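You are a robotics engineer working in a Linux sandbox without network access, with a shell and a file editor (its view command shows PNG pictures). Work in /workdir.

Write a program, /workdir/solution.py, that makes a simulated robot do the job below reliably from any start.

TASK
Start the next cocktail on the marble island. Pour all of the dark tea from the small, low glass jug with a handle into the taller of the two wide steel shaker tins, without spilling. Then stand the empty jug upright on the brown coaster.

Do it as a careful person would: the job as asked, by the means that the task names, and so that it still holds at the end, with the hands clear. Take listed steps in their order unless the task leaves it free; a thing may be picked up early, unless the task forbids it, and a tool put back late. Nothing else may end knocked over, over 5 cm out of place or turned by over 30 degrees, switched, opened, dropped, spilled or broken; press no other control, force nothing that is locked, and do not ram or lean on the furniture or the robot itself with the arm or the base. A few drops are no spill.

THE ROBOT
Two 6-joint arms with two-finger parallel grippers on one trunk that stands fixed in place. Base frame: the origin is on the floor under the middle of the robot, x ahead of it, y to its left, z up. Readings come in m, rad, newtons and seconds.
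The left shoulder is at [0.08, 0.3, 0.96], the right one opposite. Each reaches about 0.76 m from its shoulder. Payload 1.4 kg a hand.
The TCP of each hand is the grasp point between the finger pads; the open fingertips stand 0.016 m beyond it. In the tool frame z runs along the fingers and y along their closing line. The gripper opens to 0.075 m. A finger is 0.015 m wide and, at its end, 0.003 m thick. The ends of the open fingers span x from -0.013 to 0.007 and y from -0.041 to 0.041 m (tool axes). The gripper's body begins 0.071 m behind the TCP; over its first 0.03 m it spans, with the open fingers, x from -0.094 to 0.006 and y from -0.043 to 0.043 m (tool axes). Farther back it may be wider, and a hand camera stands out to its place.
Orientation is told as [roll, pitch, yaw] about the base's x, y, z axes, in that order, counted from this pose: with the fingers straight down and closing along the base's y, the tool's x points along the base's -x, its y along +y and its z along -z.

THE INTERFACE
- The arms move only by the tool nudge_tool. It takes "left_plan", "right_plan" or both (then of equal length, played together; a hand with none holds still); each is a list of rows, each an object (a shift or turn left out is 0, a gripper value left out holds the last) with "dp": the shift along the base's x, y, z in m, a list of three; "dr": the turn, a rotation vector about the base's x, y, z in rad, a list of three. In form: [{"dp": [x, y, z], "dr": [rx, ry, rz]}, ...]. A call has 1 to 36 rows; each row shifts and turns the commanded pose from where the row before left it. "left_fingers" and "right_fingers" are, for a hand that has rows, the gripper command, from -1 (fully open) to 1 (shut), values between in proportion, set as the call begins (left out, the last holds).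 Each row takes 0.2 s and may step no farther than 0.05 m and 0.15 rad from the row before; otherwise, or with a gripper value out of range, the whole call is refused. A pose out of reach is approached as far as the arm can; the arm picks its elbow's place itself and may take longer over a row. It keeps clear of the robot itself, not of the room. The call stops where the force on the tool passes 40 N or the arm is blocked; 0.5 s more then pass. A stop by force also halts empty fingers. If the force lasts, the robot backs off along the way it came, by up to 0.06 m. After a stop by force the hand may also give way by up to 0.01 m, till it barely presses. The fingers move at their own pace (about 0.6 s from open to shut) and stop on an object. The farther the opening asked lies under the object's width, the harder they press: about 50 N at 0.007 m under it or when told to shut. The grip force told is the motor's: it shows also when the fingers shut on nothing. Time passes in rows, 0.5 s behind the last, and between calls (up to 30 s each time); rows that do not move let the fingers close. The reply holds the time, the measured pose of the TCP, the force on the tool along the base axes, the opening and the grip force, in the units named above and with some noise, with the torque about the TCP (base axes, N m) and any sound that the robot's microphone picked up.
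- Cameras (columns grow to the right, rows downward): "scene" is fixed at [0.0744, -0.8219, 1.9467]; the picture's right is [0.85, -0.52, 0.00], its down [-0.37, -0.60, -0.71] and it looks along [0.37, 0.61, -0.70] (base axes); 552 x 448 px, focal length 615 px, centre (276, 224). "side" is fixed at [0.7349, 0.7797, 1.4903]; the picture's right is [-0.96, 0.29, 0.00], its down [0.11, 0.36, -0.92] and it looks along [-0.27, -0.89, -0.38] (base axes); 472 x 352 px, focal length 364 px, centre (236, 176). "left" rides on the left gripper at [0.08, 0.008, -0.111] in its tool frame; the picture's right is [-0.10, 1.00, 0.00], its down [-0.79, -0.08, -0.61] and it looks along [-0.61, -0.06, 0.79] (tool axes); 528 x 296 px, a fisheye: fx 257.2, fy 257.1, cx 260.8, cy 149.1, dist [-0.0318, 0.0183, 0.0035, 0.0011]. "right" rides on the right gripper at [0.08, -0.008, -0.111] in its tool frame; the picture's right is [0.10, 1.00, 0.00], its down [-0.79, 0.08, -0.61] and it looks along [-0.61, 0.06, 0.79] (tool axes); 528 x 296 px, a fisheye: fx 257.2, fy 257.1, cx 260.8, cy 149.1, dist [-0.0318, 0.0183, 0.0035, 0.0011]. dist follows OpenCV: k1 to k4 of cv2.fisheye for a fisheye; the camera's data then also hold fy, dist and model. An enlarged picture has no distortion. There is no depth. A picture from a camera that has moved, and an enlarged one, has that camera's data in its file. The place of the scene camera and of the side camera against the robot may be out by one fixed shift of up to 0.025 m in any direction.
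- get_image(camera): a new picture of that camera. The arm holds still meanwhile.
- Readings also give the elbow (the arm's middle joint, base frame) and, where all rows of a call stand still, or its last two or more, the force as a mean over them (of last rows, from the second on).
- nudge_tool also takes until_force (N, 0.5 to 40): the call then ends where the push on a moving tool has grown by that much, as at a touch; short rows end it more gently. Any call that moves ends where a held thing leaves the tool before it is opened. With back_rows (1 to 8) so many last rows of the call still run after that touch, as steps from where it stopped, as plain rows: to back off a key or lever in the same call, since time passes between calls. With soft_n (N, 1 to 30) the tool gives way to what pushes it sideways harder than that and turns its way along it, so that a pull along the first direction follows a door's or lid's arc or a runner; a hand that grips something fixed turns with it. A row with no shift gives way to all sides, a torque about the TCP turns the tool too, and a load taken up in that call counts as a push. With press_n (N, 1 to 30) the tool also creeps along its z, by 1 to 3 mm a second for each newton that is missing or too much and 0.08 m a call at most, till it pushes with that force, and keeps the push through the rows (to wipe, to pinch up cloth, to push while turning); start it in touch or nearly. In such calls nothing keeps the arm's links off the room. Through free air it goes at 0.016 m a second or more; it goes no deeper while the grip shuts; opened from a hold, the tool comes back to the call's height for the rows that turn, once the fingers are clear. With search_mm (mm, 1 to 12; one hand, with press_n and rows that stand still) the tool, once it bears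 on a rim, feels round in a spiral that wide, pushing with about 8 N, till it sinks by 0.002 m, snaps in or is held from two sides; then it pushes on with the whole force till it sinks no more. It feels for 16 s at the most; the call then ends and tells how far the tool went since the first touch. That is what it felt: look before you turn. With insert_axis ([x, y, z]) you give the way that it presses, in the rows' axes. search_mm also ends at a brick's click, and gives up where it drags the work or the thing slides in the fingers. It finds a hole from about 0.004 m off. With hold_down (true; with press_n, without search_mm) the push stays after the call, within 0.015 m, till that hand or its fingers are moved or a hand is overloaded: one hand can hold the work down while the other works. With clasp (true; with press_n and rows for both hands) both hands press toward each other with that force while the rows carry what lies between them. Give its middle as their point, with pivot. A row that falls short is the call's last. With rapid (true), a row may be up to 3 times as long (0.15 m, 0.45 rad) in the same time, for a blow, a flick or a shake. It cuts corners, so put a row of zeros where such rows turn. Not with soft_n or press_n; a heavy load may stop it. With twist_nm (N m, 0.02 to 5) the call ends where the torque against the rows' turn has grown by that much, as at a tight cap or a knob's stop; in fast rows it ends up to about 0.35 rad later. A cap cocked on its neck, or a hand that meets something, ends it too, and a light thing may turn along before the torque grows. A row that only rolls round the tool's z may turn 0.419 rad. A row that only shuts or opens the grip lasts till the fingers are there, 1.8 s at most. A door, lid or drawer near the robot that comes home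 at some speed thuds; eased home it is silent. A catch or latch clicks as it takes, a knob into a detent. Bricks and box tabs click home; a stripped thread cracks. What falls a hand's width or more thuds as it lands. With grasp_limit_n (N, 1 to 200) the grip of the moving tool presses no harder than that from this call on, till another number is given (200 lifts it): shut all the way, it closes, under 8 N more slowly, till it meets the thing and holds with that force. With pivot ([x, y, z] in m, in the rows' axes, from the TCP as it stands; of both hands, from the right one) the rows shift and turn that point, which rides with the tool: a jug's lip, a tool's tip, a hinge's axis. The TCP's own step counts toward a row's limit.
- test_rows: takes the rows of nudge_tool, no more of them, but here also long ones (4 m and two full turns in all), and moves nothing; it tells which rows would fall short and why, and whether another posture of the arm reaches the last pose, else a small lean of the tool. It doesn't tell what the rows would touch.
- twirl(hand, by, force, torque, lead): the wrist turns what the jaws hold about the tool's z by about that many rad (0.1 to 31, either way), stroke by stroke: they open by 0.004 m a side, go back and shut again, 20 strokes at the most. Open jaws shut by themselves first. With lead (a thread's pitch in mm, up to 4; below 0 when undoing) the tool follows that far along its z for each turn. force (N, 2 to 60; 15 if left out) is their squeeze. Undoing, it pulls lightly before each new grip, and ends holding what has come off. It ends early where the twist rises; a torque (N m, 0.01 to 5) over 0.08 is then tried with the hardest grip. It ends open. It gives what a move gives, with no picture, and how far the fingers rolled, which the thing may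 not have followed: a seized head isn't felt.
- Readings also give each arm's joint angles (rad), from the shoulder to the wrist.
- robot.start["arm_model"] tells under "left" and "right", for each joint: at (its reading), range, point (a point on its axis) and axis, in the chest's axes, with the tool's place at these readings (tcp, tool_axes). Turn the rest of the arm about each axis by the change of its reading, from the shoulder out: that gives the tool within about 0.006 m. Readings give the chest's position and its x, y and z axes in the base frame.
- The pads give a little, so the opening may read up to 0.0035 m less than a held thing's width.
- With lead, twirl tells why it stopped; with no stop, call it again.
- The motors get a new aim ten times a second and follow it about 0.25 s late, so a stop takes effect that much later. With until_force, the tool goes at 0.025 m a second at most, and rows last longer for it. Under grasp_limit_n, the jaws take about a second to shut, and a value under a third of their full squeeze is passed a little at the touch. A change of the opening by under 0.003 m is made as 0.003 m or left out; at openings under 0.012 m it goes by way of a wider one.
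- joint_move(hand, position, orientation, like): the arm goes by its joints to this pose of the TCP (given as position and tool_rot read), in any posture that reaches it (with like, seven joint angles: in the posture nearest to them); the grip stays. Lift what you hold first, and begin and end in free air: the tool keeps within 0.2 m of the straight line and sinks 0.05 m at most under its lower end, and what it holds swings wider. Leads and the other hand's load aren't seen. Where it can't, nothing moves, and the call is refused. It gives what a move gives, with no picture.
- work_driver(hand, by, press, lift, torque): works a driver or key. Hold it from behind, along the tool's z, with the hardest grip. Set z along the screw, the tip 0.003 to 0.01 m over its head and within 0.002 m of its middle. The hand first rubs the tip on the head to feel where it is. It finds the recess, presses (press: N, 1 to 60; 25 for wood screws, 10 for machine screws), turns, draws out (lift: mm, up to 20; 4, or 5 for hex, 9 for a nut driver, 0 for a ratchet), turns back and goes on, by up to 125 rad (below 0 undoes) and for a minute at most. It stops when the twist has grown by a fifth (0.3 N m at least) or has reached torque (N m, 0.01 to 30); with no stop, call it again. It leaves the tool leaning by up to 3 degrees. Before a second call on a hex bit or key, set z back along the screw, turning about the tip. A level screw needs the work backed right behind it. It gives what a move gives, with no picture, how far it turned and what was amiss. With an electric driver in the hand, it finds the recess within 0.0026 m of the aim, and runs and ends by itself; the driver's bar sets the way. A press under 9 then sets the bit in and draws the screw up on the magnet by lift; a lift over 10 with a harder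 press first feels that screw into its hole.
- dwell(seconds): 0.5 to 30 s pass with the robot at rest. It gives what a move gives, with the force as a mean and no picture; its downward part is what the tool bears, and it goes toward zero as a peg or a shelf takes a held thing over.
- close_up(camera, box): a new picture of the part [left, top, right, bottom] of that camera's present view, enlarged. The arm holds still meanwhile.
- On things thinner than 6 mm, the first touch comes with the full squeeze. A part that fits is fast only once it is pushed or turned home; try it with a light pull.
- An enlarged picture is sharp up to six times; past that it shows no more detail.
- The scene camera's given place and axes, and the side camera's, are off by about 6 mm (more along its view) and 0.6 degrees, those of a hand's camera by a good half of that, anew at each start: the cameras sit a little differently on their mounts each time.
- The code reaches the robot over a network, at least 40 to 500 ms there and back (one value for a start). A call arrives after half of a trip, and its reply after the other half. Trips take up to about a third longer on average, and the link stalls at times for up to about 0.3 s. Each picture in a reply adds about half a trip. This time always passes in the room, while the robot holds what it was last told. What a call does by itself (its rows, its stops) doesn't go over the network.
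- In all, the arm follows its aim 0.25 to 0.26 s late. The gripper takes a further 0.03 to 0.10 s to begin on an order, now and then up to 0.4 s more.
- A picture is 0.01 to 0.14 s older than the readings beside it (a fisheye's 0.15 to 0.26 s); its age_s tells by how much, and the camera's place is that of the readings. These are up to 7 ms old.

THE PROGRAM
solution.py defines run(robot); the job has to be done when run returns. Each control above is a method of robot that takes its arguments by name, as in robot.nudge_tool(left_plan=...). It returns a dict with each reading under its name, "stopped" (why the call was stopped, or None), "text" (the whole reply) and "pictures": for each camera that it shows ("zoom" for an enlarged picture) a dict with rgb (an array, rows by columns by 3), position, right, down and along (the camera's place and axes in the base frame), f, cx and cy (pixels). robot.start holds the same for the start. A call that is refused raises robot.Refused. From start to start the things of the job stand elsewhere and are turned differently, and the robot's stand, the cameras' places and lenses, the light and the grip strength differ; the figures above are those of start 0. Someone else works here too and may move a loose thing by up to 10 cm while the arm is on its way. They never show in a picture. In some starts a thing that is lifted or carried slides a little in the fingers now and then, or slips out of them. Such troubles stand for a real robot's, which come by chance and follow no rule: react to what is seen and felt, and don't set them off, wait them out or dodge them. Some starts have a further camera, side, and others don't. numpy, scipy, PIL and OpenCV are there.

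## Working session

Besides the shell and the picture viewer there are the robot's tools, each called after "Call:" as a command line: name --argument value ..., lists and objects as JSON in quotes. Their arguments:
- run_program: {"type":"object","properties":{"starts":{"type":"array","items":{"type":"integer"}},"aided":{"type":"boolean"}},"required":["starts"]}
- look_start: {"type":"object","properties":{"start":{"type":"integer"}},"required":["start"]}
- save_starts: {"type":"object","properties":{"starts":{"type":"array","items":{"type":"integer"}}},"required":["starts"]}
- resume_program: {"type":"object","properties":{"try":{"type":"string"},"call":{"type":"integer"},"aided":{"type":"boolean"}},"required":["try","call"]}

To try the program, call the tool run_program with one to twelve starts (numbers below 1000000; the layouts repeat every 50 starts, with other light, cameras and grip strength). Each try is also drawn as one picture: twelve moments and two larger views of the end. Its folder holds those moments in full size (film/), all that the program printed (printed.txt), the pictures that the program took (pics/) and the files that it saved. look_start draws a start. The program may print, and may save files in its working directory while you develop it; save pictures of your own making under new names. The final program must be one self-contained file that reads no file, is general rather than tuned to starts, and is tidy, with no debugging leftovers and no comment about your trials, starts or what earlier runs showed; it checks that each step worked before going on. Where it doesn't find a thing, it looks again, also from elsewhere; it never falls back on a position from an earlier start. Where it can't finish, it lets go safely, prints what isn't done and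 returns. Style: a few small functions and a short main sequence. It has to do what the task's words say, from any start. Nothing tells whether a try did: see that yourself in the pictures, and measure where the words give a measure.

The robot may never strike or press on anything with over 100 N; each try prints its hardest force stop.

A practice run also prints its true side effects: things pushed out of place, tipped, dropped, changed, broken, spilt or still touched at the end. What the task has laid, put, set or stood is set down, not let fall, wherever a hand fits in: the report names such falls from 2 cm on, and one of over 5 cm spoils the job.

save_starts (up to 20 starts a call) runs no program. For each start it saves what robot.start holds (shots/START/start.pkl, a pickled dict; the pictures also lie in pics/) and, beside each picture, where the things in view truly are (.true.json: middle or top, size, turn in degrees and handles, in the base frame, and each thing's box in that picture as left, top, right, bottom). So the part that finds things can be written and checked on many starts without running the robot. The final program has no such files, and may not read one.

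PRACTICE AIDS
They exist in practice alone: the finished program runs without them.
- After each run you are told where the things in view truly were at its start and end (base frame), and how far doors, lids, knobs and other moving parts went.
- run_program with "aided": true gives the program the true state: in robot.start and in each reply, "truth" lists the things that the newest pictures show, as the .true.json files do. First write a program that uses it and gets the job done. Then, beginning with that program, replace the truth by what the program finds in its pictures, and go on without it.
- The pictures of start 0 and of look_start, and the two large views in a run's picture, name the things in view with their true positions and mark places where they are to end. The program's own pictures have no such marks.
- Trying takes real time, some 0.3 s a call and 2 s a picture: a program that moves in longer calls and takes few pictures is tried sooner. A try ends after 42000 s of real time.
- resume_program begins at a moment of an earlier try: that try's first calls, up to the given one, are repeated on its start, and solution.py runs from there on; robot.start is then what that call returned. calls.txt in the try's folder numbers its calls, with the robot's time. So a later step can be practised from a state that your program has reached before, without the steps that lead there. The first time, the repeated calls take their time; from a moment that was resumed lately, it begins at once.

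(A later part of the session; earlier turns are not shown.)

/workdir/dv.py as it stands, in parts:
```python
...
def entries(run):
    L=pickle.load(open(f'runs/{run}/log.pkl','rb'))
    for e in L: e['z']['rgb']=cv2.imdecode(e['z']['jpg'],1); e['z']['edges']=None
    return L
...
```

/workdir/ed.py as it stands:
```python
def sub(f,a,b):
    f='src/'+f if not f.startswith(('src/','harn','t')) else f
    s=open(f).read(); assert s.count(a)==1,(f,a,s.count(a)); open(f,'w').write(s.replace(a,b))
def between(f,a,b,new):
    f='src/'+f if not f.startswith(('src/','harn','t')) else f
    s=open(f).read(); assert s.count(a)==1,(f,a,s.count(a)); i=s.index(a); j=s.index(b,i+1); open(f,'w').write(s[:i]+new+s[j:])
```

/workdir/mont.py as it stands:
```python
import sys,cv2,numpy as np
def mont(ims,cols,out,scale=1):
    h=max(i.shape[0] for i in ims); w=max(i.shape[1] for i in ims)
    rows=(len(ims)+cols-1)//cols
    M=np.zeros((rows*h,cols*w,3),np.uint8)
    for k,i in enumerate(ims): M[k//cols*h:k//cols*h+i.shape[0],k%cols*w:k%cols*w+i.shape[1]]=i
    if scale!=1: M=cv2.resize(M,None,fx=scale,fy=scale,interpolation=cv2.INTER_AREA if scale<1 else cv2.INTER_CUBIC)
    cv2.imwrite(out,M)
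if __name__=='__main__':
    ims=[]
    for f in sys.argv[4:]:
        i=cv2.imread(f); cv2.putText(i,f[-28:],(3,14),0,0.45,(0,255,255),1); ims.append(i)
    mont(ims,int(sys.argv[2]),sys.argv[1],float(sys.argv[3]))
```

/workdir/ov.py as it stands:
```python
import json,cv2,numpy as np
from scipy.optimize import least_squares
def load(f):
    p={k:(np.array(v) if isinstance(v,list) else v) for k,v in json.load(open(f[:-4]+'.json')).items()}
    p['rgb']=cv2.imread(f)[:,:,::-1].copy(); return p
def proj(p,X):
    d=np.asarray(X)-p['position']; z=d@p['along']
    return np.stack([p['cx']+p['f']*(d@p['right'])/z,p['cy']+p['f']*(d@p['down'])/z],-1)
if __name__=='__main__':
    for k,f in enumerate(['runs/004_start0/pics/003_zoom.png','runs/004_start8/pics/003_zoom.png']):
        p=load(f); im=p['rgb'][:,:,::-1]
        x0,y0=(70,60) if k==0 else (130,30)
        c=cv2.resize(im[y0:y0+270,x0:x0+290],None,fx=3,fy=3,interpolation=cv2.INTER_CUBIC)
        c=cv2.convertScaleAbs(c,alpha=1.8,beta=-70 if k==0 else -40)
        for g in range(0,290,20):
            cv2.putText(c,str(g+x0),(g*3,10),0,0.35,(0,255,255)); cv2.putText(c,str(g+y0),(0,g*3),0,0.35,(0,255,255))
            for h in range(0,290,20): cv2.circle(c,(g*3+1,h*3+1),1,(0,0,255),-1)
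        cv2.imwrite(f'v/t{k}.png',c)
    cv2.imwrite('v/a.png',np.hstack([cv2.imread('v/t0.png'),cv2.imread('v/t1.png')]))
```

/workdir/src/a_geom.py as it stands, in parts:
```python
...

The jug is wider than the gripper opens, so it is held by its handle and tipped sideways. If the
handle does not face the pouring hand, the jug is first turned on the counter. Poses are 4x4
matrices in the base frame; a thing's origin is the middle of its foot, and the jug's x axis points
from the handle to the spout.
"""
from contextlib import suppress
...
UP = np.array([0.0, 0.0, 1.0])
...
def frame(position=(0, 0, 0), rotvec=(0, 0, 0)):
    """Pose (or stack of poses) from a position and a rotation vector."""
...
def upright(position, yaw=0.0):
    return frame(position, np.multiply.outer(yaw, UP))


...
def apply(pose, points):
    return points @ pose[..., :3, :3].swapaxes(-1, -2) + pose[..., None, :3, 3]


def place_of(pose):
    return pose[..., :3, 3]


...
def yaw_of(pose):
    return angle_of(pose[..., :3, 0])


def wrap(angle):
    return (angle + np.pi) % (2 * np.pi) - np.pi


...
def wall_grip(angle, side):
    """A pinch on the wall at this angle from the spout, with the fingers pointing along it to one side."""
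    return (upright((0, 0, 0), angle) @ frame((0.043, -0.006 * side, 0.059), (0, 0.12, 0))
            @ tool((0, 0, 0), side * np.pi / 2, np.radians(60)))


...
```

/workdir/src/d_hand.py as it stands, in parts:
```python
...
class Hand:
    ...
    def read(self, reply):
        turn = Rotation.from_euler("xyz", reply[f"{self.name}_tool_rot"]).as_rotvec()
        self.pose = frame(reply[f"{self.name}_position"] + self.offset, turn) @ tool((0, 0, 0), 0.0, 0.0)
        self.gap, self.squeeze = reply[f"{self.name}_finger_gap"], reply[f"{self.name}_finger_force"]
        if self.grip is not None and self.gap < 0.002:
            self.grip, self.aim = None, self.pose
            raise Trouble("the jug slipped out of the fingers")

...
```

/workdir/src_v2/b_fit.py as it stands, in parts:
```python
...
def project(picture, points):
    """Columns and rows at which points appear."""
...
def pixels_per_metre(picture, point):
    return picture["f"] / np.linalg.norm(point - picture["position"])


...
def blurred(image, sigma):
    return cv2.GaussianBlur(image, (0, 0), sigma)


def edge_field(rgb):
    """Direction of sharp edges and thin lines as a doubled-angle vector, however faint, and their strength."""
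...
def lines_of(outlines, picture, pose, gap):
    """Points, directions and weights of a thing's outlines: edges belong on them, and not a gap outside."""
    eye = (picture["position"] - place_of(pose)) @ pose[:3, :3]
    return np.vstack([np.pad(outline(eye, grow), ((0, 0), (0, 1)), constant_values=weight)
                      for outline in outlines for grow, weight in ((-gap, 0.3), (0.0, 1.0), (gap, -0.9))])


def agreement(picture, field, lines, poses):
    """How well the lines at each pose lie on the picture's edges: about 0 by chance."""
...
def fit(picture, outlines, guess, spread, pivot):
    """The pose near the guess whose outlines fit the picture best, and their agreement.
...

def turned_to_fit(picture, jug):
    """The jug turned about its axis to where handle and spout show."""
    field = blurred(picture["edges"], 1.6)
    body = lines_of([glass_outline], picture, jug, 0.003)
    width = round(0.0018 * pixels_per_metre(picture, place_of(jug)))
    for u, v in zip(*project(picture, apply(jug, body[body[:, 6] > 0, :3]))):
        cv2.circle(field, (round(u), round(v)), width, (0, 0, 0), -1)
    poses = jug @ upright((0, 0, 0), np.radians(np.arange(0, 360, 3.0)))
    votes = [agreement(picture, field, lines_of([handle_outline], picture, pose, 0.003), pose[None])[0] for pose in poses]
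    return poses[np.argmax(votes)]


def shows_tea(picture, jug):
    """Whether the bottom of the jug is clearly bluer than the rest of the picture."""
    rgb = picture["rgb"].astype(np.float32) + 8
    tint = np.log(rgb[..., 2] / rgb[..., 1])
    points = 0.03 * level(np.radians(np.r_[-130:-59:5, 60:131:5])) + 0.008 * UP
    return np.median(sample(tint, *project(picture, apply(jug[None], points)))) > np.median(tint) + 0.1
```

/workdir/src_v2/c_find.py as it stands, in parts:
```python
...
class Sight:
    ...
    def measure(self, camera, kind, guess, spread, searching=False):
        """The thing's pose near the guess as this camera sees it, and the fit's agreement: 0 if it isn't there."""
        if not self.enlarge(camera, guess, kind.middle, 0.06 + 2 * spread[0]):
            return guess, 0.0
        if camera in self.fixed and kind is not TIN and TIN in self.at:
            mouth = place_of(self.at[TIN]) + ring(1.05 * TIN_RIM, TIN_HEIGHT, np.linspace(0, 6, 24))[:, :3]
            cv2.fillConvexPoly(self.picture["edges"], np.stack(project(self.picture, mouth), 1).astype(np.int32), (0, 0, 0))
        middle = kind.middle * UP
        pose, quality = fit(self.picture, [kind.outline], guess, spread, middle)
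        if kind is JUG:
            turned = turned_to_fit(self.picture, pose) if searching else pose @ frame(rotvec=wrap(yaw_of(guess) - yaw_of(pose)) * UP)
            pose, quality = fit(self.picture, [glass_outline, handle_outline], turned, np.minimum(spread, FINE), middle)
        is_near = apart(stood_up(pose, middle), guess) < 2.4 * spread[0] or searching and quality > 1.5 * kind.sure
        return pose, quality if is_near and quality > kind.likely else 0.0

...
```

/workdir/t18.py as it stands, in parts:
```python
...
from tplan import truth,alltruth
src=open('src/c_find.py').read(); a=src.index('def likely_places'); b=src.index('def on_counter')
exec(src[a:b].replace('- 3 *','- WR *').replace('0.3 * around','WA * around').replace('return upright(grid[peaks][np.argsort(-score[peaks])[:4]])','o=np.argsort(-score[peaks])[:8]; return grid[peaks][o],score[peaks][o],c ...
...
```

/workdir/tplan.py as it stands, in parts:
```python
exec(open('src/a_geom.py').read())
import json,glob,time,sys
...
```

```bash
cd /workdir && cat dv.py && python - <<'EOF'
from ed import *
sub('a_geom.py','frame((0.043, -0.006 * side, 0.059), (0, 0.12, 0))','frame((0.044, 0.002 * side, 0.061), (0, 0.12, 0))')
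EOF
export OMP_NUM_THREADS=1; (python tplan.py 0 > /tmp/p0.txt &  python tplan.py 1 > /tmp/p1.txt; wait); cut -c1-120 /tmp/p1.txt
```

```text
import glob,json,pickle,time,sys
for _f in sorted(glob.glob('src/[a-c]_*.py')): exec(open(_f).read())
from ov import load
from mont import mont
np.set_printoptions(precision=3,suppress=True,linewidth=200)
def draw(im,p,outlines,pose,col=(0,255,0),k=1):
    L=lines_of(outlines,p,pose,0.002); u,v=project(p,apply(pose,L[L[:,6]==1][::2,:3]))
    for a,b in zip(u,v):
        if abs(a)<1e4 and abs(b)<1e4: cv2.circle(im,(int(((a+.5)*k-.5)*16),int(((b+.5)*k-.5)*16)),14,col,-1,cv2.LINE_AA,4)
def bgr(p,k=1): return cv2.resize(p['rgb'][:,:,::-1],None,fx=k,fy=k,interpolation=cv2.INTER_CUBIC)
def true_poses(T):
    P=lambda n:np.array([*T[n]['centre'][:2],0.915]); j=T['small glass jug']; y=np.radians(j['yaw'])
    return {'jug':upright(np.array(j['centre'])-0.0333*UP+0.01*level(y),y),'tin':upright(P('large shaker tin')),'co':upright(P('coaster'))}
def logs(pattern):
    for f in sorted(glob.glob(f'runs/{pattern}/log.pkl')):
        for e in pickle.load(open(f,'rb')): e['run']=f.split('/')[1]; yield e
def tile(p,outlines,pose,text,size=320):
    k=size/p['rgb'].shape[1]; im=bgr(p,k)
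    if pose is not None: draw(im,p,outlines,pose,k=k)
    if p['down'][2]>0: im=im[::-1,::-1].copy()
    cv2.putText(im,text,(3,14),0,0.42,(0,255,255),1); return im
def entries(run):
    L=pickle.load(open(f'runs/{run}/log.pkl','rb'))
    for e in L: e['z']['rgb']=cv2.imdecode(e['z']['jpg'],1); e['z']['edges']=None
    return L
OUTL={'jug':[glass_outline,handle_outline],'held':[glass_outline,handle_outline],'tall tin':[tin_outline],'coaster':[coaster_outline]}
 0 y  21 rH55>55                       y 29 55 41 top [471,92] gap 141 L16 two 273 left 251
 1 y  59 rW70>73                       y 29 106 51 top [429,68] gap 164 L18 two 281 left 276
 2 y 163 rW38>30 rW53>36 rH36>91       y 28 91 39 top [449,73] gap 124 L20 two 281 left 269
 3 y  43                               y 43 31 70 top [411,89] gap 97 L29 two 326 left 181
 4 y  94 lW28>97                       y 34 56 106 top [417,83] gap 69 L29 two 307 left 104
 5 y  90 lW26>41                       y 52 44 101 top [416,104] gap 157 L29 two 303 left 165
 6 y -18 lH80>31                       y 12 18 41 top [475,80] gap 97 L12 two 263 left 179
 7 y -90 lW60>59 lH76>40               y 15 69 78 top [425,58] gap 163 L26 two 306 left 170
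 8 y  90 lW44>25                       y 52 56 86 top [378,74] gap 122 L29 two 299 left 117
 9 y  87 lW49>90                       y 27 57 106 top [412,69] gap 79 L29 two 304 left 98
10 y -37 lH78>43                       y  8 87 68 top [414,46] gap 100 L27 two 287 left 183
11 y -47 lH48>55                       y  6 68 64 top [422,61] gap 114 L27 two 288 left 192
12 y  90 rW32>53                       y 45 72 61 top [402,64] gap 125 L26 two 306 left 233
13 y -79 lW22>48 lH78>40               y 11 75 70 top [421,61] gap 90 L28 two 302 left 141
14 y -20 rH33>63                       y 33 63 28 top [473,93] gap 149 L15 two 281 left 265
15 y  -4                               y -4 49 42 top [411,36] gap 40 L25 two 303 left 122
16 y  27                               y 27 61 21 top [480,87] gap 150 L11 two 281 left 279
17 y -48 lH32>57                       y  4 68 62 top [421,33] gap 157 L21 two 285 left 192
18 y  90 lW26>26                       y 45 54 96 top [409,69] gap 141 L24 two 303 left 158
19 y -19 lH106>45                      y 11 81 76 top [415,64] gap 72 L30 two 303 left 145
20 y 178 lW30>26 lW79>100              y 43 56 101 top [393,72] gap 166 L29 two 319 left 122
21 y 126 lW83>48                       y 59 67 74 top [375,81] gap 165 L30 two 310 left 143
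22 y  90 rW-6>22 rW29>24               y 45 44 21 top [483,94] gap 92 L4 two 281 left 231
23 y 115 lW37>40 lW39>43               y 32 42 45 top [476,112] gap 124 L18 two 273 left 238
24 y -79 lW43>39 lH65>30               y 11 40 46 top [460,82] gap 88 L18 two 286 left 173
25 y  90 rW-6>21 rW20>21 rW20>21 rH44>40 y 30 40 7 top [502,94] gap 129 L3 two 281 left 243
26 y  -1 lH46>47                       y 14 56 85 top [413,53] gap 65 L28 two 292 left 113
27 y  90 lW60>44                       y 52 49 99 top [415,96] gap 124 L26 two 298 left 143
28 y   4                               y  4 34 85 top [411,42] gap 52 L26 two 296 left 77
29 y -17 rH18>61                       y 20 61 31 top [442,46] gap 73 L16 two 281 left 210
30 y 176 lW49>48 lW54>40               y 49 51 96 top [408,98] gap 80 L30 two 306 left 156
31 y  49                               y 49 86 66 top [420,103] gap 142 L29 two 309 left 252
32 y -79 lW35>42 lH88>49               y 19 51 89 top [428,67] gap 58 L26 two 290 left 111
33 y -46 lH59>32                       y  7 38 33 top [463,69] gap 89 L14 two 267 left 201
34 y   1                               y  1 46 15 top [463,36] gap 176 L3 two 267 left 247
35 y   3                               y  3 31 66 top [429,53] gap 127 L23 two 279 left 154
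36 y 178 lW44>31 lW49>111              y 50 70 97 top [405,71] gap 163 L24 two 284 left 196
37 y  90 lW65>47                       y 45 68 96 top [345,44] gap 146 L31 two 317 left 129
38 y-171 rW42>36 rW41>31               y 46 61 56 top [405,62] gap 107 L24 two 305 left 221
39 y  90 lW42>44 lW76>66               y 30 52 80 top [444,89] gap 77 L24 two 295 left 127
0.04423332214355469
```

```bash
cd /workdir && python brief.py '034_start4' | cut -c1-3500
```

```text
== 034_start4
#0 scene tall tin s20 q0.12  g[11,8,-12] t[-148,149,-12] yNone | #6 scene jug s20 q0.08 REJECT g[-53,11,8] t[-39,9,8] y108 | #7 scene jug s50 q0.07 REJECT g[-56,7,11] t[-42,6,12] y50 | take left W43 47 off [17,-13,8] | miss [-5,-5,2] 6 58 | slid 94.0 -> 10.0 wanted 26 | take left W53 98 off [15,-18,3] | miss [2,-6,5] 7 58 | take right H 42 off [3,-24,-11] | #19 right jug s13 q0.17  g[-13,-11,4] t[11,-18,3] y19 | #21 right jug s8 q0.11  g[3,-5,5] t[27,-11,4] y18 | PRINT Trouble while pouring the tea into the tall tin: the fingers got no firm hold. | let_go | take left W63 105 off [15,-11,8] | miss [3,-4,5] 6 58 | take right H 34 off [12,-9,-13] | #28 right jug s13 q0.15  g[-1,7,1] t[23,-3,0] y23 | #30 right jug s8 q0.11  g[0,-5,2] t[24,-15,2] y21 | PRINT Trouble while pouring the tea into the tall tin: the fingers got no firm hold. | let_go | take left H 101 off [13,-9,9] | miss [1,0,2] 6 58 | slid 0.0 -> 28.0 wanted 29 | take left W53 101 off [12,-14,6] | miss [1,-4,7] 7 58 | take right H 43 off [13,-11,-10] | #43 right jug s13 q0.17  g[-2,1,7] t[23,-2,6] y18 | #45 right jug s8 q0.12  g[2,-4,3] t[27,-7,2] y17 | miss [3,5,-1] 9 58 | two 240 | two 260 | two 292 | g11t.12 | lifted [0.496,0.004,1.164] 20 | g10t.13 | s23[0,-1,-10] | g12t.10 | s30[3,2,-17] | g12t.13 | s66[11,3,-6] | g11t.08 | s88[3,7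,10] | g11t.01 | s119[1,2,19] | g8t-.01 | land | #61 scene coaster s20 q0.1 REJECT g[29,32,43] t[42,27,43] yNone | #62 side coaster s20 q0.14 REJECT g[5,-11,1] t[18,-16,1] yNone | down [-9,-4,-1,0] | put off by [2,2,-5] | take left H 60 off [15,-6,9] | miss [1,-2,3] 6 58 | g3t.01 | PATH 180 z 63 | STOP left stopped in row 8 (left hand): the held thing left the tool;  [] [0.42,0.09,0.0,1.84,0.38,2.01, | PRINT Trouble while standing the jug on the coaster: the jug slipped out of the fingers. | let_go | land | #74 scene jug s20 q0.04 REJECT g[10,11,-9] t[86,-46,-8] y-22 | #75 scene jug s50 q0.19  g[-67,38,16] t[8,-20,16] y-1 | take left H 91 off [13,-13,3] | miss [1,-1,2] 6 58 | g-3t.01 | g-3t.02 | down [-8,-6,-2,1] | put off by [4,2,5] | #87 left coaster s13 q0.19  g[-1,-2,-1] t[12,-7,-1] yNone | final [-2,3,6]
```

```bash
cd /workdir && cat > t28.py <<'EOF'
exec(open('dv.py').read())
def scan(picture,jug,turns):
    field = blurred(picture["edges"], 1.6)
    body = lines_of([glass_outline], picture, jug, 0.003)
    width = round(0.0018 * pixels_per_metre(picture, place_of(jug)))
    for u, v in zip(*project(picture, apply(jug, body[body[:, 6] > 0, :3]))):
        cv2.circle(field, (round(u), round(v)), width, (0, 0, 0), -1)
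    poses = jug @ upright((0, 0, 0), turns)
    return poses,np.array([agreement(picture, field, lines_of([handle_outline], picture, pose, 0.003), pose[None])[0] for pose in poses])
out=[]
runs=[r.split('/')[1] for p in sys.argv[2:] for r in sorted(glob.glob(f'runs/{p}/log.pkl'))]
for run in runs:
    for i,e in enumerate(entries(run)):
        if e['kind']!='jug' or e['camera'] not in('left','right') or not e['ok'] or e['spread'][0]>0.02: continue
        p=e['z']; p['edges']=edge_field(p['rgb']); ty=np.radians(e['truth']['small glass jug']['yaw']); mid=0.033*UP
        pose,q=fit(p,[glass_outline],e['guess'],e['spread'],mid)
        pose=pose@frame(rotvec=wrap(ty-yaw_of(pose))*UP)
        turns=np.radians(np.arange(-60,61,3.)); P,v=scan(p,pose,turns)
        out.append(dict(run=run,i=i,cam=e['camera'],s=e['spread'][0],v=v,old=np.degrees(wrap(yaw_of(e['fit'])-ty)),g=np.degrees(wrap(yaw_of(e['guess'])-ty)),q=e['q']))
pickle.dump(out,open(sys.argv[1],'wb'))
EOF
export OMP_NUM_THREADS=1; (time python t28.py /tmp/y1.pkl '034*' '021*' & python t28.py /tmp/y2.pkl '032*' ; wait) 2>&1 | tail -4
python - <<'EOF'
import pickle,numpy as np
O=pickle.load(open('/tmp/y1.pkl','rb'))+pickle.load(open('/tmp/y2.pkl','rb')); T=np.arange(-60,61,3.)
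print(len(O))
b=np.array([T[o['v'].argmax()] for o in O]); print(np.histogram(abs(b),[0,4,7,10,15,25,40,61])[0])
for o,x in zip(O,b):
    if abs(x)>6 or abs(o['old'])>7: print(o['run'],o['i'],o['cam'],o['s'],'scan',x,'old',round(o['old']),'guess',round(o['g']),'v',o['v'].max().round(3),'v0',o['v'][18:23].max().round(3),'q',round(o['q'],2))
print(np.percentile([o['v'][18:23].max() for o in O],[0,5,25,50,75]),np.percentile([np.r_[o['v'][:15],o['v'][26:]].max() for o in O],[25,50,75,95,100]))
EOF
```

```text
real	1m19.968s
user	1m12.424s
sys	0m8.944s
170
[153  10   0   0   2   1   4]
034_start11 16 right 0.013 scan 0.0 old 16 guess 17 v 0.218 v0 0.218 q 0.14
034_start11 18 right 0.0075 scan 3.0 old 15 guess 17 v 0.307 v0 0.307 q 0.13
034_start11 26 right 0.013 scan 3.0 old 19 guess 17 v 0.33 v0 0.33 q 0.14
034_start11 28 right 0.0075 scan 3.0 old 20 guess 19 v 0.268 v0 0.268 q 0.13
034_start38 7 right 0.013 scan 60.0 old -2 guess -1 v 0.163 v0 0.077 q 0.2
034_start38 9 right 0.0075 scan 51.0 old -2 guess -2 v 0.074 v0 0.047 q 0.15
034_start38 22 right 0.013 scan -3.0 old 12 guess 13 v 0.391 v0 0.391 q 0.17
034_start38 24 right 0.0075 scan -3.0 old 12 guess 12 v 0.461 v0 0.461 q 0.15
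034_start4 19 right 0.013 scan 0.0 old 19 guess 17 v 0.455 v0 0.455 q 0.17
034_start4 21 right 0.0075 scan -3.0 old 18 guess 20 v 0.231 v0 0.231 q 0.11
034_start4 28 right 0.013 scan 3.0 old 23 guess 20 v 0.193 v0 0.193 q 0.15
034_start4 30 right 0.0075 scan 3.0 old 21 guess 23 v 0.179 v0 0.179 q 0.11
034_start4 43 right 0.013 scan 0.0 old 18 guess 17 v 0.504 v0 0.504 q 0.17
034_start4 45 right 0.0075 scan 0.0 old 17 guess 18 v 0.341 v0 0.341 q 0.12
034_start4 82 left 0.0075 scan -36.0 old 1 guess 1 v 0.231 v0 0.194 q 0.15
034_start7 16 right 0.013 scan 3.0 old 21 guess 22 v 0.233 v0 0.233 q 0.12
034_start7 18 right 0.0075 scan 3.0 old 21 guess 21 v 0.321 v0 0.321 q 0.1
021_start0 17 right 0.0075 scan 21.0 old 0 guess -1 v 0.158 v0 0.151 q 0.12
021_start38 7 right 0.013 scan 60.0 old -2 guess -1 v 0.15 v0 0.098 q 0.2
021_start38 9 right 0.0075 scan -48.0 old -1 guess -2 v 0.072 v0 0.039 q 0.14
021_start38 65 left 0.0075 scan -18.0 old -1 guess 0 v 0.207 v0 0.164 q 0.12
[0.03897251 0.15912276 0.21294763 0.27203811 0.3906522 ] [0.08504202 0.1107503  0.14764752 0.21798386 0.36595017]
```

```bash
cd /workdir && python - <<'EOF'
import pickle,numpy as np
O=pickle.load(open('/tmp/y1.pkl','rb'))+pickle.load(open('/tmp/y2.pkl','rb')); T=np.arange(-60,61,3.)
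for pen in (0,.1,.2,.3,.4):
    r=[]
    for err in (0,9,18,24):
        ok=[];bad=[]
        for o in O:
            for s in (1,-1):
                d=T-s*err; sc=np.where(abs(d)<=30,o['v']-pen*np.radians(abs(d)),-9); x=T[sc.argmax()]; ok.append(abs(x)<=6); bad.append(abs(x)>err+6)
        r.append((err,round(np.mean(ok),2),round(np.mean(bad),3)))
    print(pen,r)
EOF
```

```text
0 [(0, np.float64(0.98), np.float64(0.018)), (9, np.float64(0.97), np.float64(0.024)), (18, np.float64(0.98), np.float64(0.018)), (24, np.float64(0.98), np.float64(0.018))]
0.1 [(0, np.float64(0.99), np.float64(0.006)), (9, np.float64(0.99), np.float64(0.012)), (18, np.float64(0.97), np.float64(0.012)), (24, np.float64(0.96), np.float64(0.021))]
0.2 [(0, np.float64(1.0), np.float64(0.0)), (9, np.float64(0.99), np.float64(0.003)), (18, np.float64(0.96), np.float64(0.003)), (24, np.float64(0.93), np.float64(0.015))]
0.3 [(0, np.float64(1.0), np.float64(0.0)), (9, np.float64(0.99), np.float64(0.003)), (18, np.float64(0.93), np.float64(0.006)), (24, np.float64(0.86), np.float64(0.018))]
0.4 [(0, np.float64(1.0), np.float64(0.0)), (9, np.float64(0.99), np.float64(0.003)), (18, np.float64(0.87), np.float64(0.003)), (24, np.float64(0.76), np.float64(0.012))]
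```

```bash
cd /workdir && python - <<'EOF'
from ed import *
between('b_fit.py','def turned_to_fit','    field = blurred(picture["edges"], 1.6)','''def turned_to_fit(picture, jug, reluctance):
    """The jug turned about its axis to where handle and spout show; each rad of turn costs this much agreement."""
''')
between('b_fit.py','    poses = jug @ upright((0, 0, 0), np.radians(np.arange(0, 360, 3.0)))','def shows_tea','''    turns = np.radians(np.arange(-180, 180, 3.0))
    poses = jug @ upright((0, 0, 0), turns)
    votes = [agreement(picture, field, lines_of([handle_outline], picture, pose, 0.003), pose[None])[0] for pose in poses]
    return poses[np.argmax(votes - reluctance * abs(turns))]


''')
sub('c_find.py','''            turned = turned_to_fit(self.picture, pose) if searching else pose @ frame(rotvec=wrap(yaw_of(guess) - yaw_of(pose)) * UP)
''','''            as_guessed = pose @ frame(rotvec=wrap(yaw_of(guess) - yaw_of(pose)) * UP)
            turned = turned_to_fit(self.picture, as_guessed, 0.0 if searching else 0.18)
''')
sub('a_geom.py','''The jug is wider than the gripper opens, so it is held by its handle and tipped sideways. If the
handle does not face the pouring hand, the jug is first turned on the counter. Poses are 4x4
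matrices in the base frame; a thing's origin is the middle of its foot, and the jug's x axis points
from the handle to the spout.
''','''The jug is wider than the gripper opens, so the right hand holds it by its handle and tips it
sideways. The left hand pinches its wall to help raise it while it is full, and takes it to the
coaster if the right one does not reach. If the handle does not face the hand that needs it, the jug
is first turned on the counter.

Poses are 4x4 matrices in the base frame; a thing's origin is the middle of its foot, and the jug's
x axis points from the handle to the spout.
''')
EOF
./mk.sh
```

```text
1138 solution.py
```

Call:
run_program --starts '[2,3,5,13,14,15,16,17]' --aided true

```text
start 2: the program ran to its end; ended at 320 s after 187 calls; force stops 0; side effects: none; picture: runs/036_start2/film.png
truly, at the start (base frame, m): small glass jug middle [0.652, -0.06, 0.948], turned 163.0 degrees; large shaker tin middle [0.687, -0.225, 1.003], turned -7.0 degrees; coaster middle [0.569, 0.15, 0.918], turned 170.0 degrees; vodka bottle middle [0.73, 0.293, 1.067], turned 82.0 degrees; tall cocktail glass middle [0.7, -0.473, 0.994], turned 90.0 degrees; ice cube middle [0.685, -0.467, 1.054], turned 71.0 degrees; ice cube middle [0.715, -0.464, 1.055], turned -56.0 degrees; tall cocktail glass middle [0.696, -0.572, 0.994], turned 90.0 degrees
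truly, at the end (base frame, m): small glass jug middle [0.563, 0.15, 0.954], turned 43.0 degrees; large shaker tin middle [0.687, -0.225, 1.003], turned -7.0 degrees; coaster middle [0.569, 0.15, 0.918], turned 170.0 degrees
truly, parts that move: island barware drawer slides from 0 (shut) to 400 (open) mm: 0 at the start, 0 to 0 on the way, 0 at the end

start 3: the program ran to its end; ended at 271 s after 146 calls; force stops 0; side effects: none; picture: runs/036_start3/film.png
truly, at the start (base frame, m): small glass jug middle [0.554, -0.018, 0.948], turned 43.0 degrees; large shaker tin middle [0.567, -0.2, 1.003], turned 87.0 degrees; coaster middle [0.55, 0.249, 0.918], turned -46.0 degrees; vodka bottle middle [0.68, 0.293, 1.067], turned 82.0 degrees; tall cocktail glass middle [0.65, -0.473, 0.994], turned 90.0 degrees; tall cocktail glass middle [0.646, -0.572, 0.994], turned 90.0 degrees; long bar spoon middle [0.807, 0.123, 0.921], turned -175.0 degrees; wooden cork stopper middle [0.68, 0.293, 1.219], turned 82.0 degrees; steel jigger middle [0.814, 0.172, 0.976], turned 90.0 degrees; black napkin middle [0.778, 0.076, 0.917], its own corners [[0.871, 0.01, 0.916], [0.872, 0.016, 0.917], [0.864, 0.014, 0.918], [0.864, 0.016, 0.919]], 26% lying open
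truly, at the end (base frame, m): small glass jug middle [0.54, 0.247, 0.954], turned -4.0 degrees; large shaker tin middle [0.567, -0.2, 1.003], turned 87.0 degrees; coaster middle [0.55, 0.249, 0.918], turned -46.0 degrees; vodka bottle middle [0.68, 0.293, 1.067], turned 82.0 degrees; tall cocktail glass middle [0.65, -0.473, 0.994], turned 90.0 degrees
truly, parts that move: island barware drawer slides from 0 (shut) to 400 (open) mm: 0 at the start, 0 to 0 on the way, 0 at the end

start 5: the program ran to its end; ended at 424 s after 216 calls; force stops 0; side effects: none; picture: runs/036_start5/film.png
truly, at the start (base frame, m): small glass jug middle [0.638, 0.004, 0.948], turned 90.0 degrees; large shaker tin middle [0.609, -0.142, 1.003], turned -156.0 degrees; coaster middle [0.536, 0.23, 0.918], turned 30.0 degrees; vodka bottle middle [0.68, 0.293, 1.067], turned 82.0 degrees; tall cocktail glass middle [0.65, -0.473, 0.994], turned 90.0 degrees; ice cube middle [0.635, -0.467, 1.054], turned 71.0 degrees; ice cube middle [0.665, -0.464, 1.055], turned -56.0 degrees; tall cocktail glass middle [0.646, -0.572, 0.994], turned 90.0 degrees; long bar spoon middle [0.807, 0.123, 0.921], turned -175.0 degrees; wooden cork stopper middle [0.68, 0.293, 1.219], turned 82.0 degrees; steel jigger middle [0.814, 0.172, 0.976], turned 90.0 degrees; black napkin middle [0.778, 0.076, 0.917], its own corners [[0.871, 0.01, 0.916], [0.872, 0.016, 0.917], [0.864, 0.014, 0.918], [0.864, 0.016, 0.919]], 26% lying open
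truly, at the end (base frame, m): small glass jug middle [0.533, 0.252, 0.954], turned -8.0 degrees; large shaker tin middle [0.609, -0.142, 1.003], turned -156.0 degrees; coaster middle [0.54, 0.257, 0.918], turned 29.0 degrees; ice cube middle [0.635, -0.467, 1.054], turned 71.0 degrees; vodka bottle middle [0.68, 0.293, 1.067], turned 82.0 degrees; tall cocktail glass middle [0.65, -0.473, 0.994], turned 90.0 degrees; ice cube middle [0.665, -0.464, 1.055], turned -56.0 degrees
truly, parts that move: island barware drawer slides from 0 (shut) to 400 (open) mm: 0 at the start, 0 to 0 on the way, 0 at the end
Trouble while pouring the tea into the tall tin: the jug slid in the fingers as it was lifted.
moved: coaster

start 13: the program ran to its end; ended at 343 s after 204 calls; force stops 0; side effects: none; picture: runs/036_start13/film.png
truly, at the start (base frame, m): small glass jug middle [0.624, -0.009, 0.948], turned -79.0 degrees; large shaker tin middle [0.58, -0.17, 1.003], turned -15.0 degrees; coaster middle [0.541, 0.231, 0.918], turned -35.0 degrees; vodka bottle middle [0.68, 0.293, 1.067], turned 82.0 degrees; tall cocktail glass middle [0.65, -0.473, 0.994], turned 90.0 degrees; ice cube middle [0.635, -0.467, 1.054], turned 71.0 degrees; ice cube middle [0.665, -0.464, 1.055], turned -56.0 degrees; tall cocktail glass middle [0.646, -0.572, 0.994], turned 90.0 degrees; long bar spoon middle [0.807, 0.123, 0.921], turned -175.0 degrees; wooden cork stopper middle [0.68, 0.293, 1.219], turned 82.0 degrees; steel jigger middle [0.814, 0.172, 0.976], turned 90.0 degrees; black napkin middle [0.778, 0.076, 0.917], its own corners [[0.871, 0.01, 0.916], [0.872, 0.016, 0.917], [0.864, 0.014, 0.918], [0.864, 0.016, 0.919]], 26% lying open
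truly, at the end (base frame, m): small glass jug middle [0.536, 0.233, 0.954], turned -5.0 degrees; large shaker tin middle [0.58, -0.17, 1.003], turned -15.0 degrees; coaster middle [0.541, 0.231, 0.918], turned -35.0 degrees; ice cube middle [0.635, -0.467, 1.054], turned 71.0 degrees; vodka bottle middle [0.68, 0.293, 1.067], turned 82.0 degrees; tall cocktail glass middle [0.65, -0.473, 0.994], turned 90.0 degrees; ice cube middle [0.665, -0.464, 1.055], turned -56.0 degrees
truly, parts that move: island barware drawer slides from 0 (shut) to 400 (open) mm: 0 at the start, 0 to 0 on the way, 0 at the end

start 14: the program ran to its end; ended at 432 s after 247 calls; force stops 0; side effects: none; picture: runs/036_start14/film.png
truly, at the start (base frame, m): small glass jug middle [0.614, -0.094, 0.948], turned -20.0 degrees; large shaker tin middle [0.611, -0.248, 1.003], turned -12.0 degrees; coaster middle [0.597, 0.191, 0.918], turned 79.0 degrees; vodka bottle middle [0.73, 0.243, 1.067], turned 82.0 degrees; tall cocktail glass middle [0.7, -0.523, 0.994], turned 90.0 degrees; tall cocktail glass middle [0.696, -0.622, 0.994], turned 90.0 degrees
truly, at the end (base frame, m): small glass jug middle [0.594, 0.19, 0.954], turned -12.0 degrees; large shaker tin middle [0.611, -0.248, 1.003], turned -12.0 degrees; coaster middle [0.597, 0.191, 0.918], turned 79.0 degrees
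truly, parts that move: island barware drawer slides from 0 (shut) to 400 (open) mm: 0 at the start, 0 to 0 on the way, 0 at the end
Trouble while standing the jug on the coaster: the fingers got no firm hold.
Trouble while standing the jug on the coaster: the jug slid in the fingers as it was lifted.

start 15: the program ran to its end; ended at 233 s after 110 calls; force stops 0; side effects: none; picture: runs/036_start15/film.png
truly, at the start (base frame, m): small glass jug middle [0.551, -0.038, 0.948], turned -4.0 degrees; large shaker tin middle [0.568, -0.17, 1.003], turned -32.0 degrees; coaster middle [0.549, 0.169, 0.918], turned -44.0 degrees; vodka bottle middle [0.68, 0.293, 1.067], turned 82.0 degrees; tall cocktail glass middle [0.65, -0.473, 0.994], turned 90.0 degrees; tall cocktail glass middle [0.646, -0.572, 0.994], turned 90.0 degrees; long bar spoon middle [0.807, 0.123, 0.921], turned -175.0 degrees; wooden cork stopper middle [0.68, 0.293, 1.219], turned 82.0 degrees; steel jigger middle [0.814, 0.172, 0.976], turned 90.0 degrees; black napkin middle [0.778, 0.076, 0.917], its own corners [[0.871, 0.01, 0.916], [0.872, 0.016, 0.917], [0.864, 0.014, 0.918], [0.864, 0.016, 0.919]], 26% lying open
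truly, at the end (base frame, m): small glass jug middle [0.543, 0.166, 0.954], turned 42.0 degrees; large shaker tin middle [0.568, -0.17, 1.003], turned -32.0 degrees; coaster middle [0.549, 0.169, 0.918], turned -44.0 degrees; vodka bottle middle [0.68, 0.293, 1.067], turned 82.0 degrees; tall cocktail glass middle [0.65, -0.473, 0.994], turned 90.0 degrees
truly, parts that move: island barware drawer slides from 0 (shut) to 400 (open) mm: 0 at the start, 0 to 0 on the way, 0 at the end

start 16: the program ran to its end; ended at 261 s after 149 calls; force stops 0; side effects: none; picture: runs/036_start16/film.png
truly, at the start (base frame, m): small glass jug middle [0.621, -0.018, 0.948], turned 27.0 degrees; large shaker tin middle [0.668, -0.253, 1.003], turned 166.0 degrees; coaster middle [0.594, 0.235, 0.918], turned -31.0 degrees; vodka bottle middle [0.73, 0.243, 1.067], turned 82.0 degrees; tall cocktail glass middle [0.7, -0.523, 0.994], turned 90.0 degrees; ice cube middle [0.685, -0.517, 1.054], turned 71.0 degrees; ice cube middle [0.715, -0.514, 1.055], turned -56.0 degrees
truly, at the end (base frame, m): small glass jug middle [0.586, 0.239, 0.954], turned -6.0 degrees; large shaker tin middle [0.668, -0.253, 1.003], turned 165.0 degrees; coaster middle [0.594, 0.235, 0.918], turned -31.0 degrees
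truly, parts that move: island barware drawer slides from 0 (shut) to 400 (open) mm: 0 at the start, 0 to 0 on the way, 0 at the end

start 17: the program ran to its end; ended at 430 s after 214 calls; force stops 0; side effects: none; picture: runs/036_start17/film.png
truly, at the start (base frame, m): small glass jug middle [0.595, -0.075, 0.948], turned -48.0 degrees; large shaker tin middle [0.593, -0.241, 1.003], turned 144.0 degrees; coaster middle [0.541, 0.234, 0.918], turned -102.0 degrees; vodka bottle middle [0.68, 0.243, 1.067], turned 82.0 degrees; tall cocktail glass middle [0.65, -0.523, 0.994], turned 90.0 degrees; ice cube middle [0.635, -0.517, 1.054], turned 71.0 degrees; ice cube middle [0.665, -0.514, 1.055], turned -56.0 degrees; tall cocktail glass middle [0.646, -0.622, 0.994], turned 90.0 degrees; island barware drawer middle [0.748, -0.075, 0.763], slid to 0.0 (shut 0.0, open 0.4); wooden cork stopper middle [0.68, 0.243, 1.219], turned 82.0 degrees; long bar spoon middle [0.807, 0.073, 0.921], turned -175.0 degrees; measuring jug middle [0.78, 0.51, 0.987], turned 150.0 degrees
truly, at the end (base frame, m): small glass jug middle [0.536, 0.239, 0.954], turned -7.0 degrees; large shaker tin middle [0.593, -0.241, 1.003], turned 144.0 degrees; coaster middle [0.541, 0.234, 0.918], turned -102.0 degrees; vodka bottle middle [0.68, 0.243, 1.067], turned 82.0 degrees; ice cube middle [0.635, -0.517, 1.054], turned 71.0 degrees
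truly, parts that move: island barware drawer slides from 0 (shut) to 400 (open) mm: 0 at the start, 0 to 0 on the way, 0 at the end
Trouble while pouring the tea into the tall tin: the jug slid in the fingers as it was lifted.
```

```bash
cd /workdir && python brief.py '036_*' | cut -c1-2200
```

```text
== 036_start13
#2 scene jug s20 q0.08 REJECT g[25,-26,-5] t[139,87,-5] y-152 | #3 scene jug s20 q0.1  g[-15,-2,-3] t[101,-407,-3] y-53 | #4 scene jug s20 q0.07 REJECT g[4,-35,-20] t[-80,-86,-20] y-134 | #6 scene jug s20 q0.12  g[-6,-10,12] t[23,9,12] y-1 | #7 left jug s25 q0.26  g[-34,-38,-7] t[-6,-20,-7] y-5 | #8 scene jug s20 q0.12  g[-4,-7,10] t[24,11,10] y-1 | take left W-82 23 off [31,39,4] | miss [1,3,0] 6 56 | slid -79.0 -> -22.0 wanted -5 | take left H 108 off [26,34,-3] | miss [2,1,2] 6 56 | slid -22.0 -> 14.0 wanted 9 | take left W52 58 off [19,36,-1] | miss [1,-2,2] 4 56 | take right H 54 off [36,6,7] | #25 right jug s13 q0.18  g[23,-17,-9] t[45,15,-10] y1 | miss [1,-4,-1] 7 56 | two 256 | two 289 | g1t.21 | lifted [0.441,-0.04,1.157] 12 | g2t.26 | #34 right tall tin s8 q0.2  g[7,-4,7] t[30,15,7] yNone | s22[-17,8,-11] | g1t.16 | #36 right tall tin s8 q0.21  g[0,-1,2] t[23,18,2] yNone | s28[-1,6,-22] | g2t.15 | s68[3,5,-8] | g1t.09 | s92[-3,5,12] | g2t.01 | s121[-4,9,6] | g1t-.03 | land | #44 scene coaster s20 q0.18  g[8,20,-18] t[36,46,-18] yNone | down [-7,-10,-1,1] | put off by [-4,0,-4] | take left H 69 off [21,25,-2] | miss [2,0,1] 6 56 | g2t-.01 | g1t-.04 | down [-9,-3,-2,0] | put off by [4,1,1] | final [5,1,6]
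== 036_start14
#6 right jug s25 q0.22  g[12,-15,9] t[10,1,9] y-5 | take right H 49 off [-12,14,-6] | miss [2,2,0] 7 50 | slid -20.0 -> 34.0 wanted 33 | take left W42 21 off [-7,38,-20] | miss [1,-4,2] 6 50 | take right H 62 off [-8,14,-6] | miss [0,0,0] 7 50 | two 283 | two 296 | two 300 | g8t.13 | lifted [0.475,0.07,1.153] 16 | g7t.20 | s15[-10,0,-9] | g4t.33 | s26[4,7,-19] | g3t.12 | s67[9,7,-6] | g4t.07 | s88[2,10,7] | g4t.00 | s116[0,12,10] | g13t-.03 | land | down [-10,-8,-4,-1,0] | put off by [0,3,-12] | take left H 35 off [-3,30,-18] | PRINT Trouble while standing the jug on the coaster: the fingers got no firm hold. | let_go | land | take left H 63 off [-4,30,-11] | miss [1,1,-2] 6 50 | g3(#53 q0.19 [4,7,28] [1.0,3.0,0.0])t.04 | down [-2,-2,0] | PRINT Trouble while standing the jug on the coaster: the jug slid in the fingers as it was lifted. | let_go | land | take left H 89 off [-2,31,-14] | miss [4,0,2] 6 50 | g5t.01 | g6t.04 | down [-8,-8,-5,-1,0] | put off by [0,0,-9] | final [7,-3,6]
== 036_start15
take left W52 49 off [7,34,-20] | miss [1,-4,6] 4 56 | take right H 46 off [3,3,-4] | miss [3,-2,2] 5 56 | two 259 | two 274 | two 315 | g5t.13 | STOP left  ["row 8: the arm can't take that pose from this posture; short by 0.004 m and 0.0 rad)"] [0.74,0.5 | STOP left  ["row 3: the arm can't take that pose from this posture; short by 0.006 m and 0.0 rad)"] [0.74,0.5 | lifted [0.415,-0.041,1.161] 15 | g3t.25 | #18 right tall tin s8 q0.22  g[-1,-3,-1] t[2,9,-1] yNone | s23[-3,6,-4] | g3t.17 | s30[1,4,-17] | g6t.14 | s71[5,3,-1] | g2t.12 | s91[2,3,11] | g6(#25 q0.15 [8,-1,3] [-0.0,6.0,0.0])t.01 | s122[4,1,16] | g2t-.02 | land | g2t.00 | down [-9,-3,-1,1] | put off by [1,2,-1] | final [1,4,6]
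== 036_start16
take left W52 46 off [-4,5,0] | miss [0,-3,2] 5 60 | take right H 69 off [-9,-6,-14] | miss [1,-2,1] 6 59 | two 272 | two 321 | g5t.16 | lifted [0.489,0.017,1.158] 15 | g8t.25 | s18[0,4,-9] | g7t.13 | s26[0,4,-10] | g6t.10 | s65[14,5,-16] | g7t.07 | s85[7,7,0] | g5t-.01 | s116[4,5,19] | g7t-.05 | land | down [-11,-6,-1,0] | put off by [1,1,-6] | take left H 59 off [-10,3,-1] | miss [3,0,1] 6 59 | g3t.02 | g2t.02 | down [-10,-4,-1,0] | put off by [3,1,0] | final [2,3,6]
== 036_start17
#6 right jug s25 q0.26  g[8,-21,-16] t[-4,-12,-16] y-6 | take left H 46 off [-18,16,1] | miss [2,0,0] 7 51 | slid -48.0 -> 3.0 wanted 3 | take left W52 52 off [-20,21,-1] | miss [-1,-4,0] 7 51 | take right H 101 off [-12,17,10] | miss [3,4,2] 7 51 | two 256 | two 286 | g0(#19 q0.19 [4,2,12] [-2.0,0.0,-2.0])t.14 | PRINT Trouble while pouring the tea into the tall tin: the jug slid in the fingers as it was lifted. | let_go | take left W52 50 off [-19,15,-2] | miss [0,-3,3] 6 51 | take right H 86 off [-26,25,10] | miss [3,3,1] 7 51 | two 261 | two 295 | g4t.23 | lifted [0.437,-0.032,1.159] 14 | g2t.20 | #34 right tall tin s8 q0.19  g[5,10,5] t[-10,22,5] yNone | s18[-9,-1,-14] | g1t.13 | #36 right tall tin s8 q0.2  g[-1,1,0] t[-16,13,0] yNone | s27[3,10,-16] | g0t.11 | #38 right tall tin s8 q0.22  g[4,4,-1] t[-11,15,-1] yNone | s67[-2,6,-4] | g0(#39 q0.11 [6,4,0] [-1.0,-0.0,1.0])t.08 | s89[-6,7,13] | g1(#41 q0.11 [5,5,1] [-0.0,1.0,1.0])t-.00 | s118[-3,7,2] | g2t-.04 | land | down [-6,-3,1] | put off by [-2,2,8] | take left H 70 off [-20,16,-3] | miss [1,-3,1] 6 50 | g3t.02 | g3t.00 | down [-8,-5,-2,0] | put off by [4,2,1] | final [5,4,6]
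== 036_start2
#4 scene jug s20 q0.05 REJECT g[27,9,5] t[69,148,5] y149 | #5 left jug s25 q0.19  g[-2,-15,38] t[3,-10,38] y1 | take right W-38 49 off [-2,-11,-2] | miss [-4,-1,5] 4 55 | slid 163.0 -> 139.0 wanted 125 | take right W32 15 off [4,-6,-8] | miss [-1,-2,3] 6 56 | slid 139.0 -> 75.0 wanted 63 | take right H 23 off [12,-4,-7] | miss [0,-1,-3] 6 55 | slid 75.0 -> 28.0 wanted 30 | take left W52 44 off [5,13,-23] | miss [0,-2,-2] 6 55 | take right H 101 off [8,-7,-7] | miss [3,-2,-1] 6 54 | two 281 | two 293 | two 319 | g8t.23 | lifted [0.457,0.051,1.16] 18 | g6t.33 | #36 scene tall tin s20 q0.2  g[7,-7,-9] t[11,-1,-9] yNone | s20[-1,4,-14] | g7t.16 | s28[-3,4,-11] | g5t.12 | s66[12,9,-20] | g3t.08 | s87[5,8,4] | g6t.02 | s119[1,6,20] | g3t-.02 | land | #48 right coaster s13 q0.25  g[-6,21,4] t[2,25,4] yNone | g2t.02 | down [-10,-6,-1,0] | put off by [1,3,-3] | #51 right coaster s13 q0.19  g[-1,-1,2] t[7,3,2] yNone | final [1,7,6]
== 036_start3
#6 right jug s25 q0.15  g[21,6,39] t[17,11,39] y-2 | take left W42 98 off [4,8,10] | miss [-1,-4,1] 7 58 | take right H 35 off [-15,0,-24] | miss [-1,1,-2] 6 58 | two 259 | two 292 | g8t.12 | lifted [0.42,-0.061,1.151] 13 | g8t.27 | s16[-3,3,-9] | g10t.23 | s25[6,5,-20] | g9t.14 | #22 right tall tin s8 q0.21  g[-8,-1,2] t[-10,2,2] yNone | s64[15,7,-9] | g7t.09 | s84[10,8,2] | g6t-.00 | #26 right tall tin s8 q0.21  g[-4,0,-1] t[-6,3,-1] yNone | s113[11,11,14] | g8t-.04 | land | down [-8,-5,-1,0] | put off by [2,1,-5] | take left H 84 off [-11,-5,9] | miss [2,0,0] 6 58 | g0t.00 | g-4t-.01 | down [-8,-8,1,1] | put off by [6,-1,11] | #42 left coaster s13 q0.18  g[0,0,0] t[-8,1,0] yNone | final [0,-3,6]
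== 036_start5
#4 left jug s25 q0.21  g[18,-42,8] t[-3,-4,8] y2 | #6 right jug s25 q0.23  g[17,-44,-9] t[-4,-5,-8] y-0 | take left W138 35 off [-16,43,-5] | #7 left jug s13 q0.23  g[0,1,-3] t[-21,40,-3] y-1 | #9 left jug s8 q0.15  g[-1,-2,-5] t[-22,37,-5] y-2 | miss [0,-3,1] 8 50 | slid 90.0 -> 40.0 wanted 45 | #11 scene jug s20 q0.26  g[-2,-12,-2] t[-17,37,3] y0 | take left W42 107 off [-17,39,-3] | #15 left jug s8 q0.23  g[2,1,2] t[-17,40,2] y4 | miss [0,-5,4] 7 50 | take right H 47 off [-20,42,5] | #16 right jug s13 q0.21  g[9,1,0] t[-14,42,-2] y-1 | #18 right jug s8 q0.14  g[1,1,5] t[-21,43,3] y-1 | miss [2,1,1] 7 50 | two 259 | two 294 | g4(#19 q0.14 [6,1,16] [-3.0,4.0,-2.0])t.12 | PRINT Trouble while pouring the tea into the tall tin: the jug slid in the fingers as it was lifted. | let_go | #21 scene jug s20 q0.26  g[23,12,2] t[-17,37,2] y1 | take left W42 99 off [-20,41,-3] | #25 left jug s8 q0.22  g[1,0,1] t[-17,38,2] y2 | miss [0,-6,6] 8 50 | take right H 56 off [-30,40,7] | #26 right jug s13 q0.19  g[-3,-3,2] t[-24,39,1] y-1 | #28 right jug s8 q0.14  g[3,1,4] t[-18,43,2] y-1 | miss [1,-1,0] 7 49 | two 257 | two 269 | two 306 | g9t.12 | lifted [0.44,-0.023,1.158] 20 | g9t.10 | #34 right tall tin s8 q0.27  g[-1,5,1] t[-20,36,1] yNone | s23[-10,-5,-12] | g11t.12 | s30[1,1,-17] | g11t.10 | s70[-3,-1,2] | g8t.04 | s91[-10,2,16] | g11t.01 | #42 right tall tin s8 q0.22  g[0,2,2] t[-19,33,2] yNone | s120[-7,0,5] | g13t-.04 | land | down [-9,-1,1] | put off by [-3,2,1] | take left H 90 off [-20,41,-2] | #53 left jug s8 q0.13  g[1,6,-2] t[-16,42,-2] y1 | miss [3,-2,3] 6 50 | g2t-.03 | MOVED coaster [0.536,0.23,0.918] -> [0.54,0.257,0.918] 30.0 29.0 | PRINT moved: coaster | #55 left coaster s13 q0.19  g[-9,19,6] t[-34,28,6] yNone | g-34(#56 q0.11 [5,2,14] [2.0,-34.0,2.0])t.00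 | down [-8,-5,-2,-35,1] | put off by [3,3,9] | final [3,-6,6]
```

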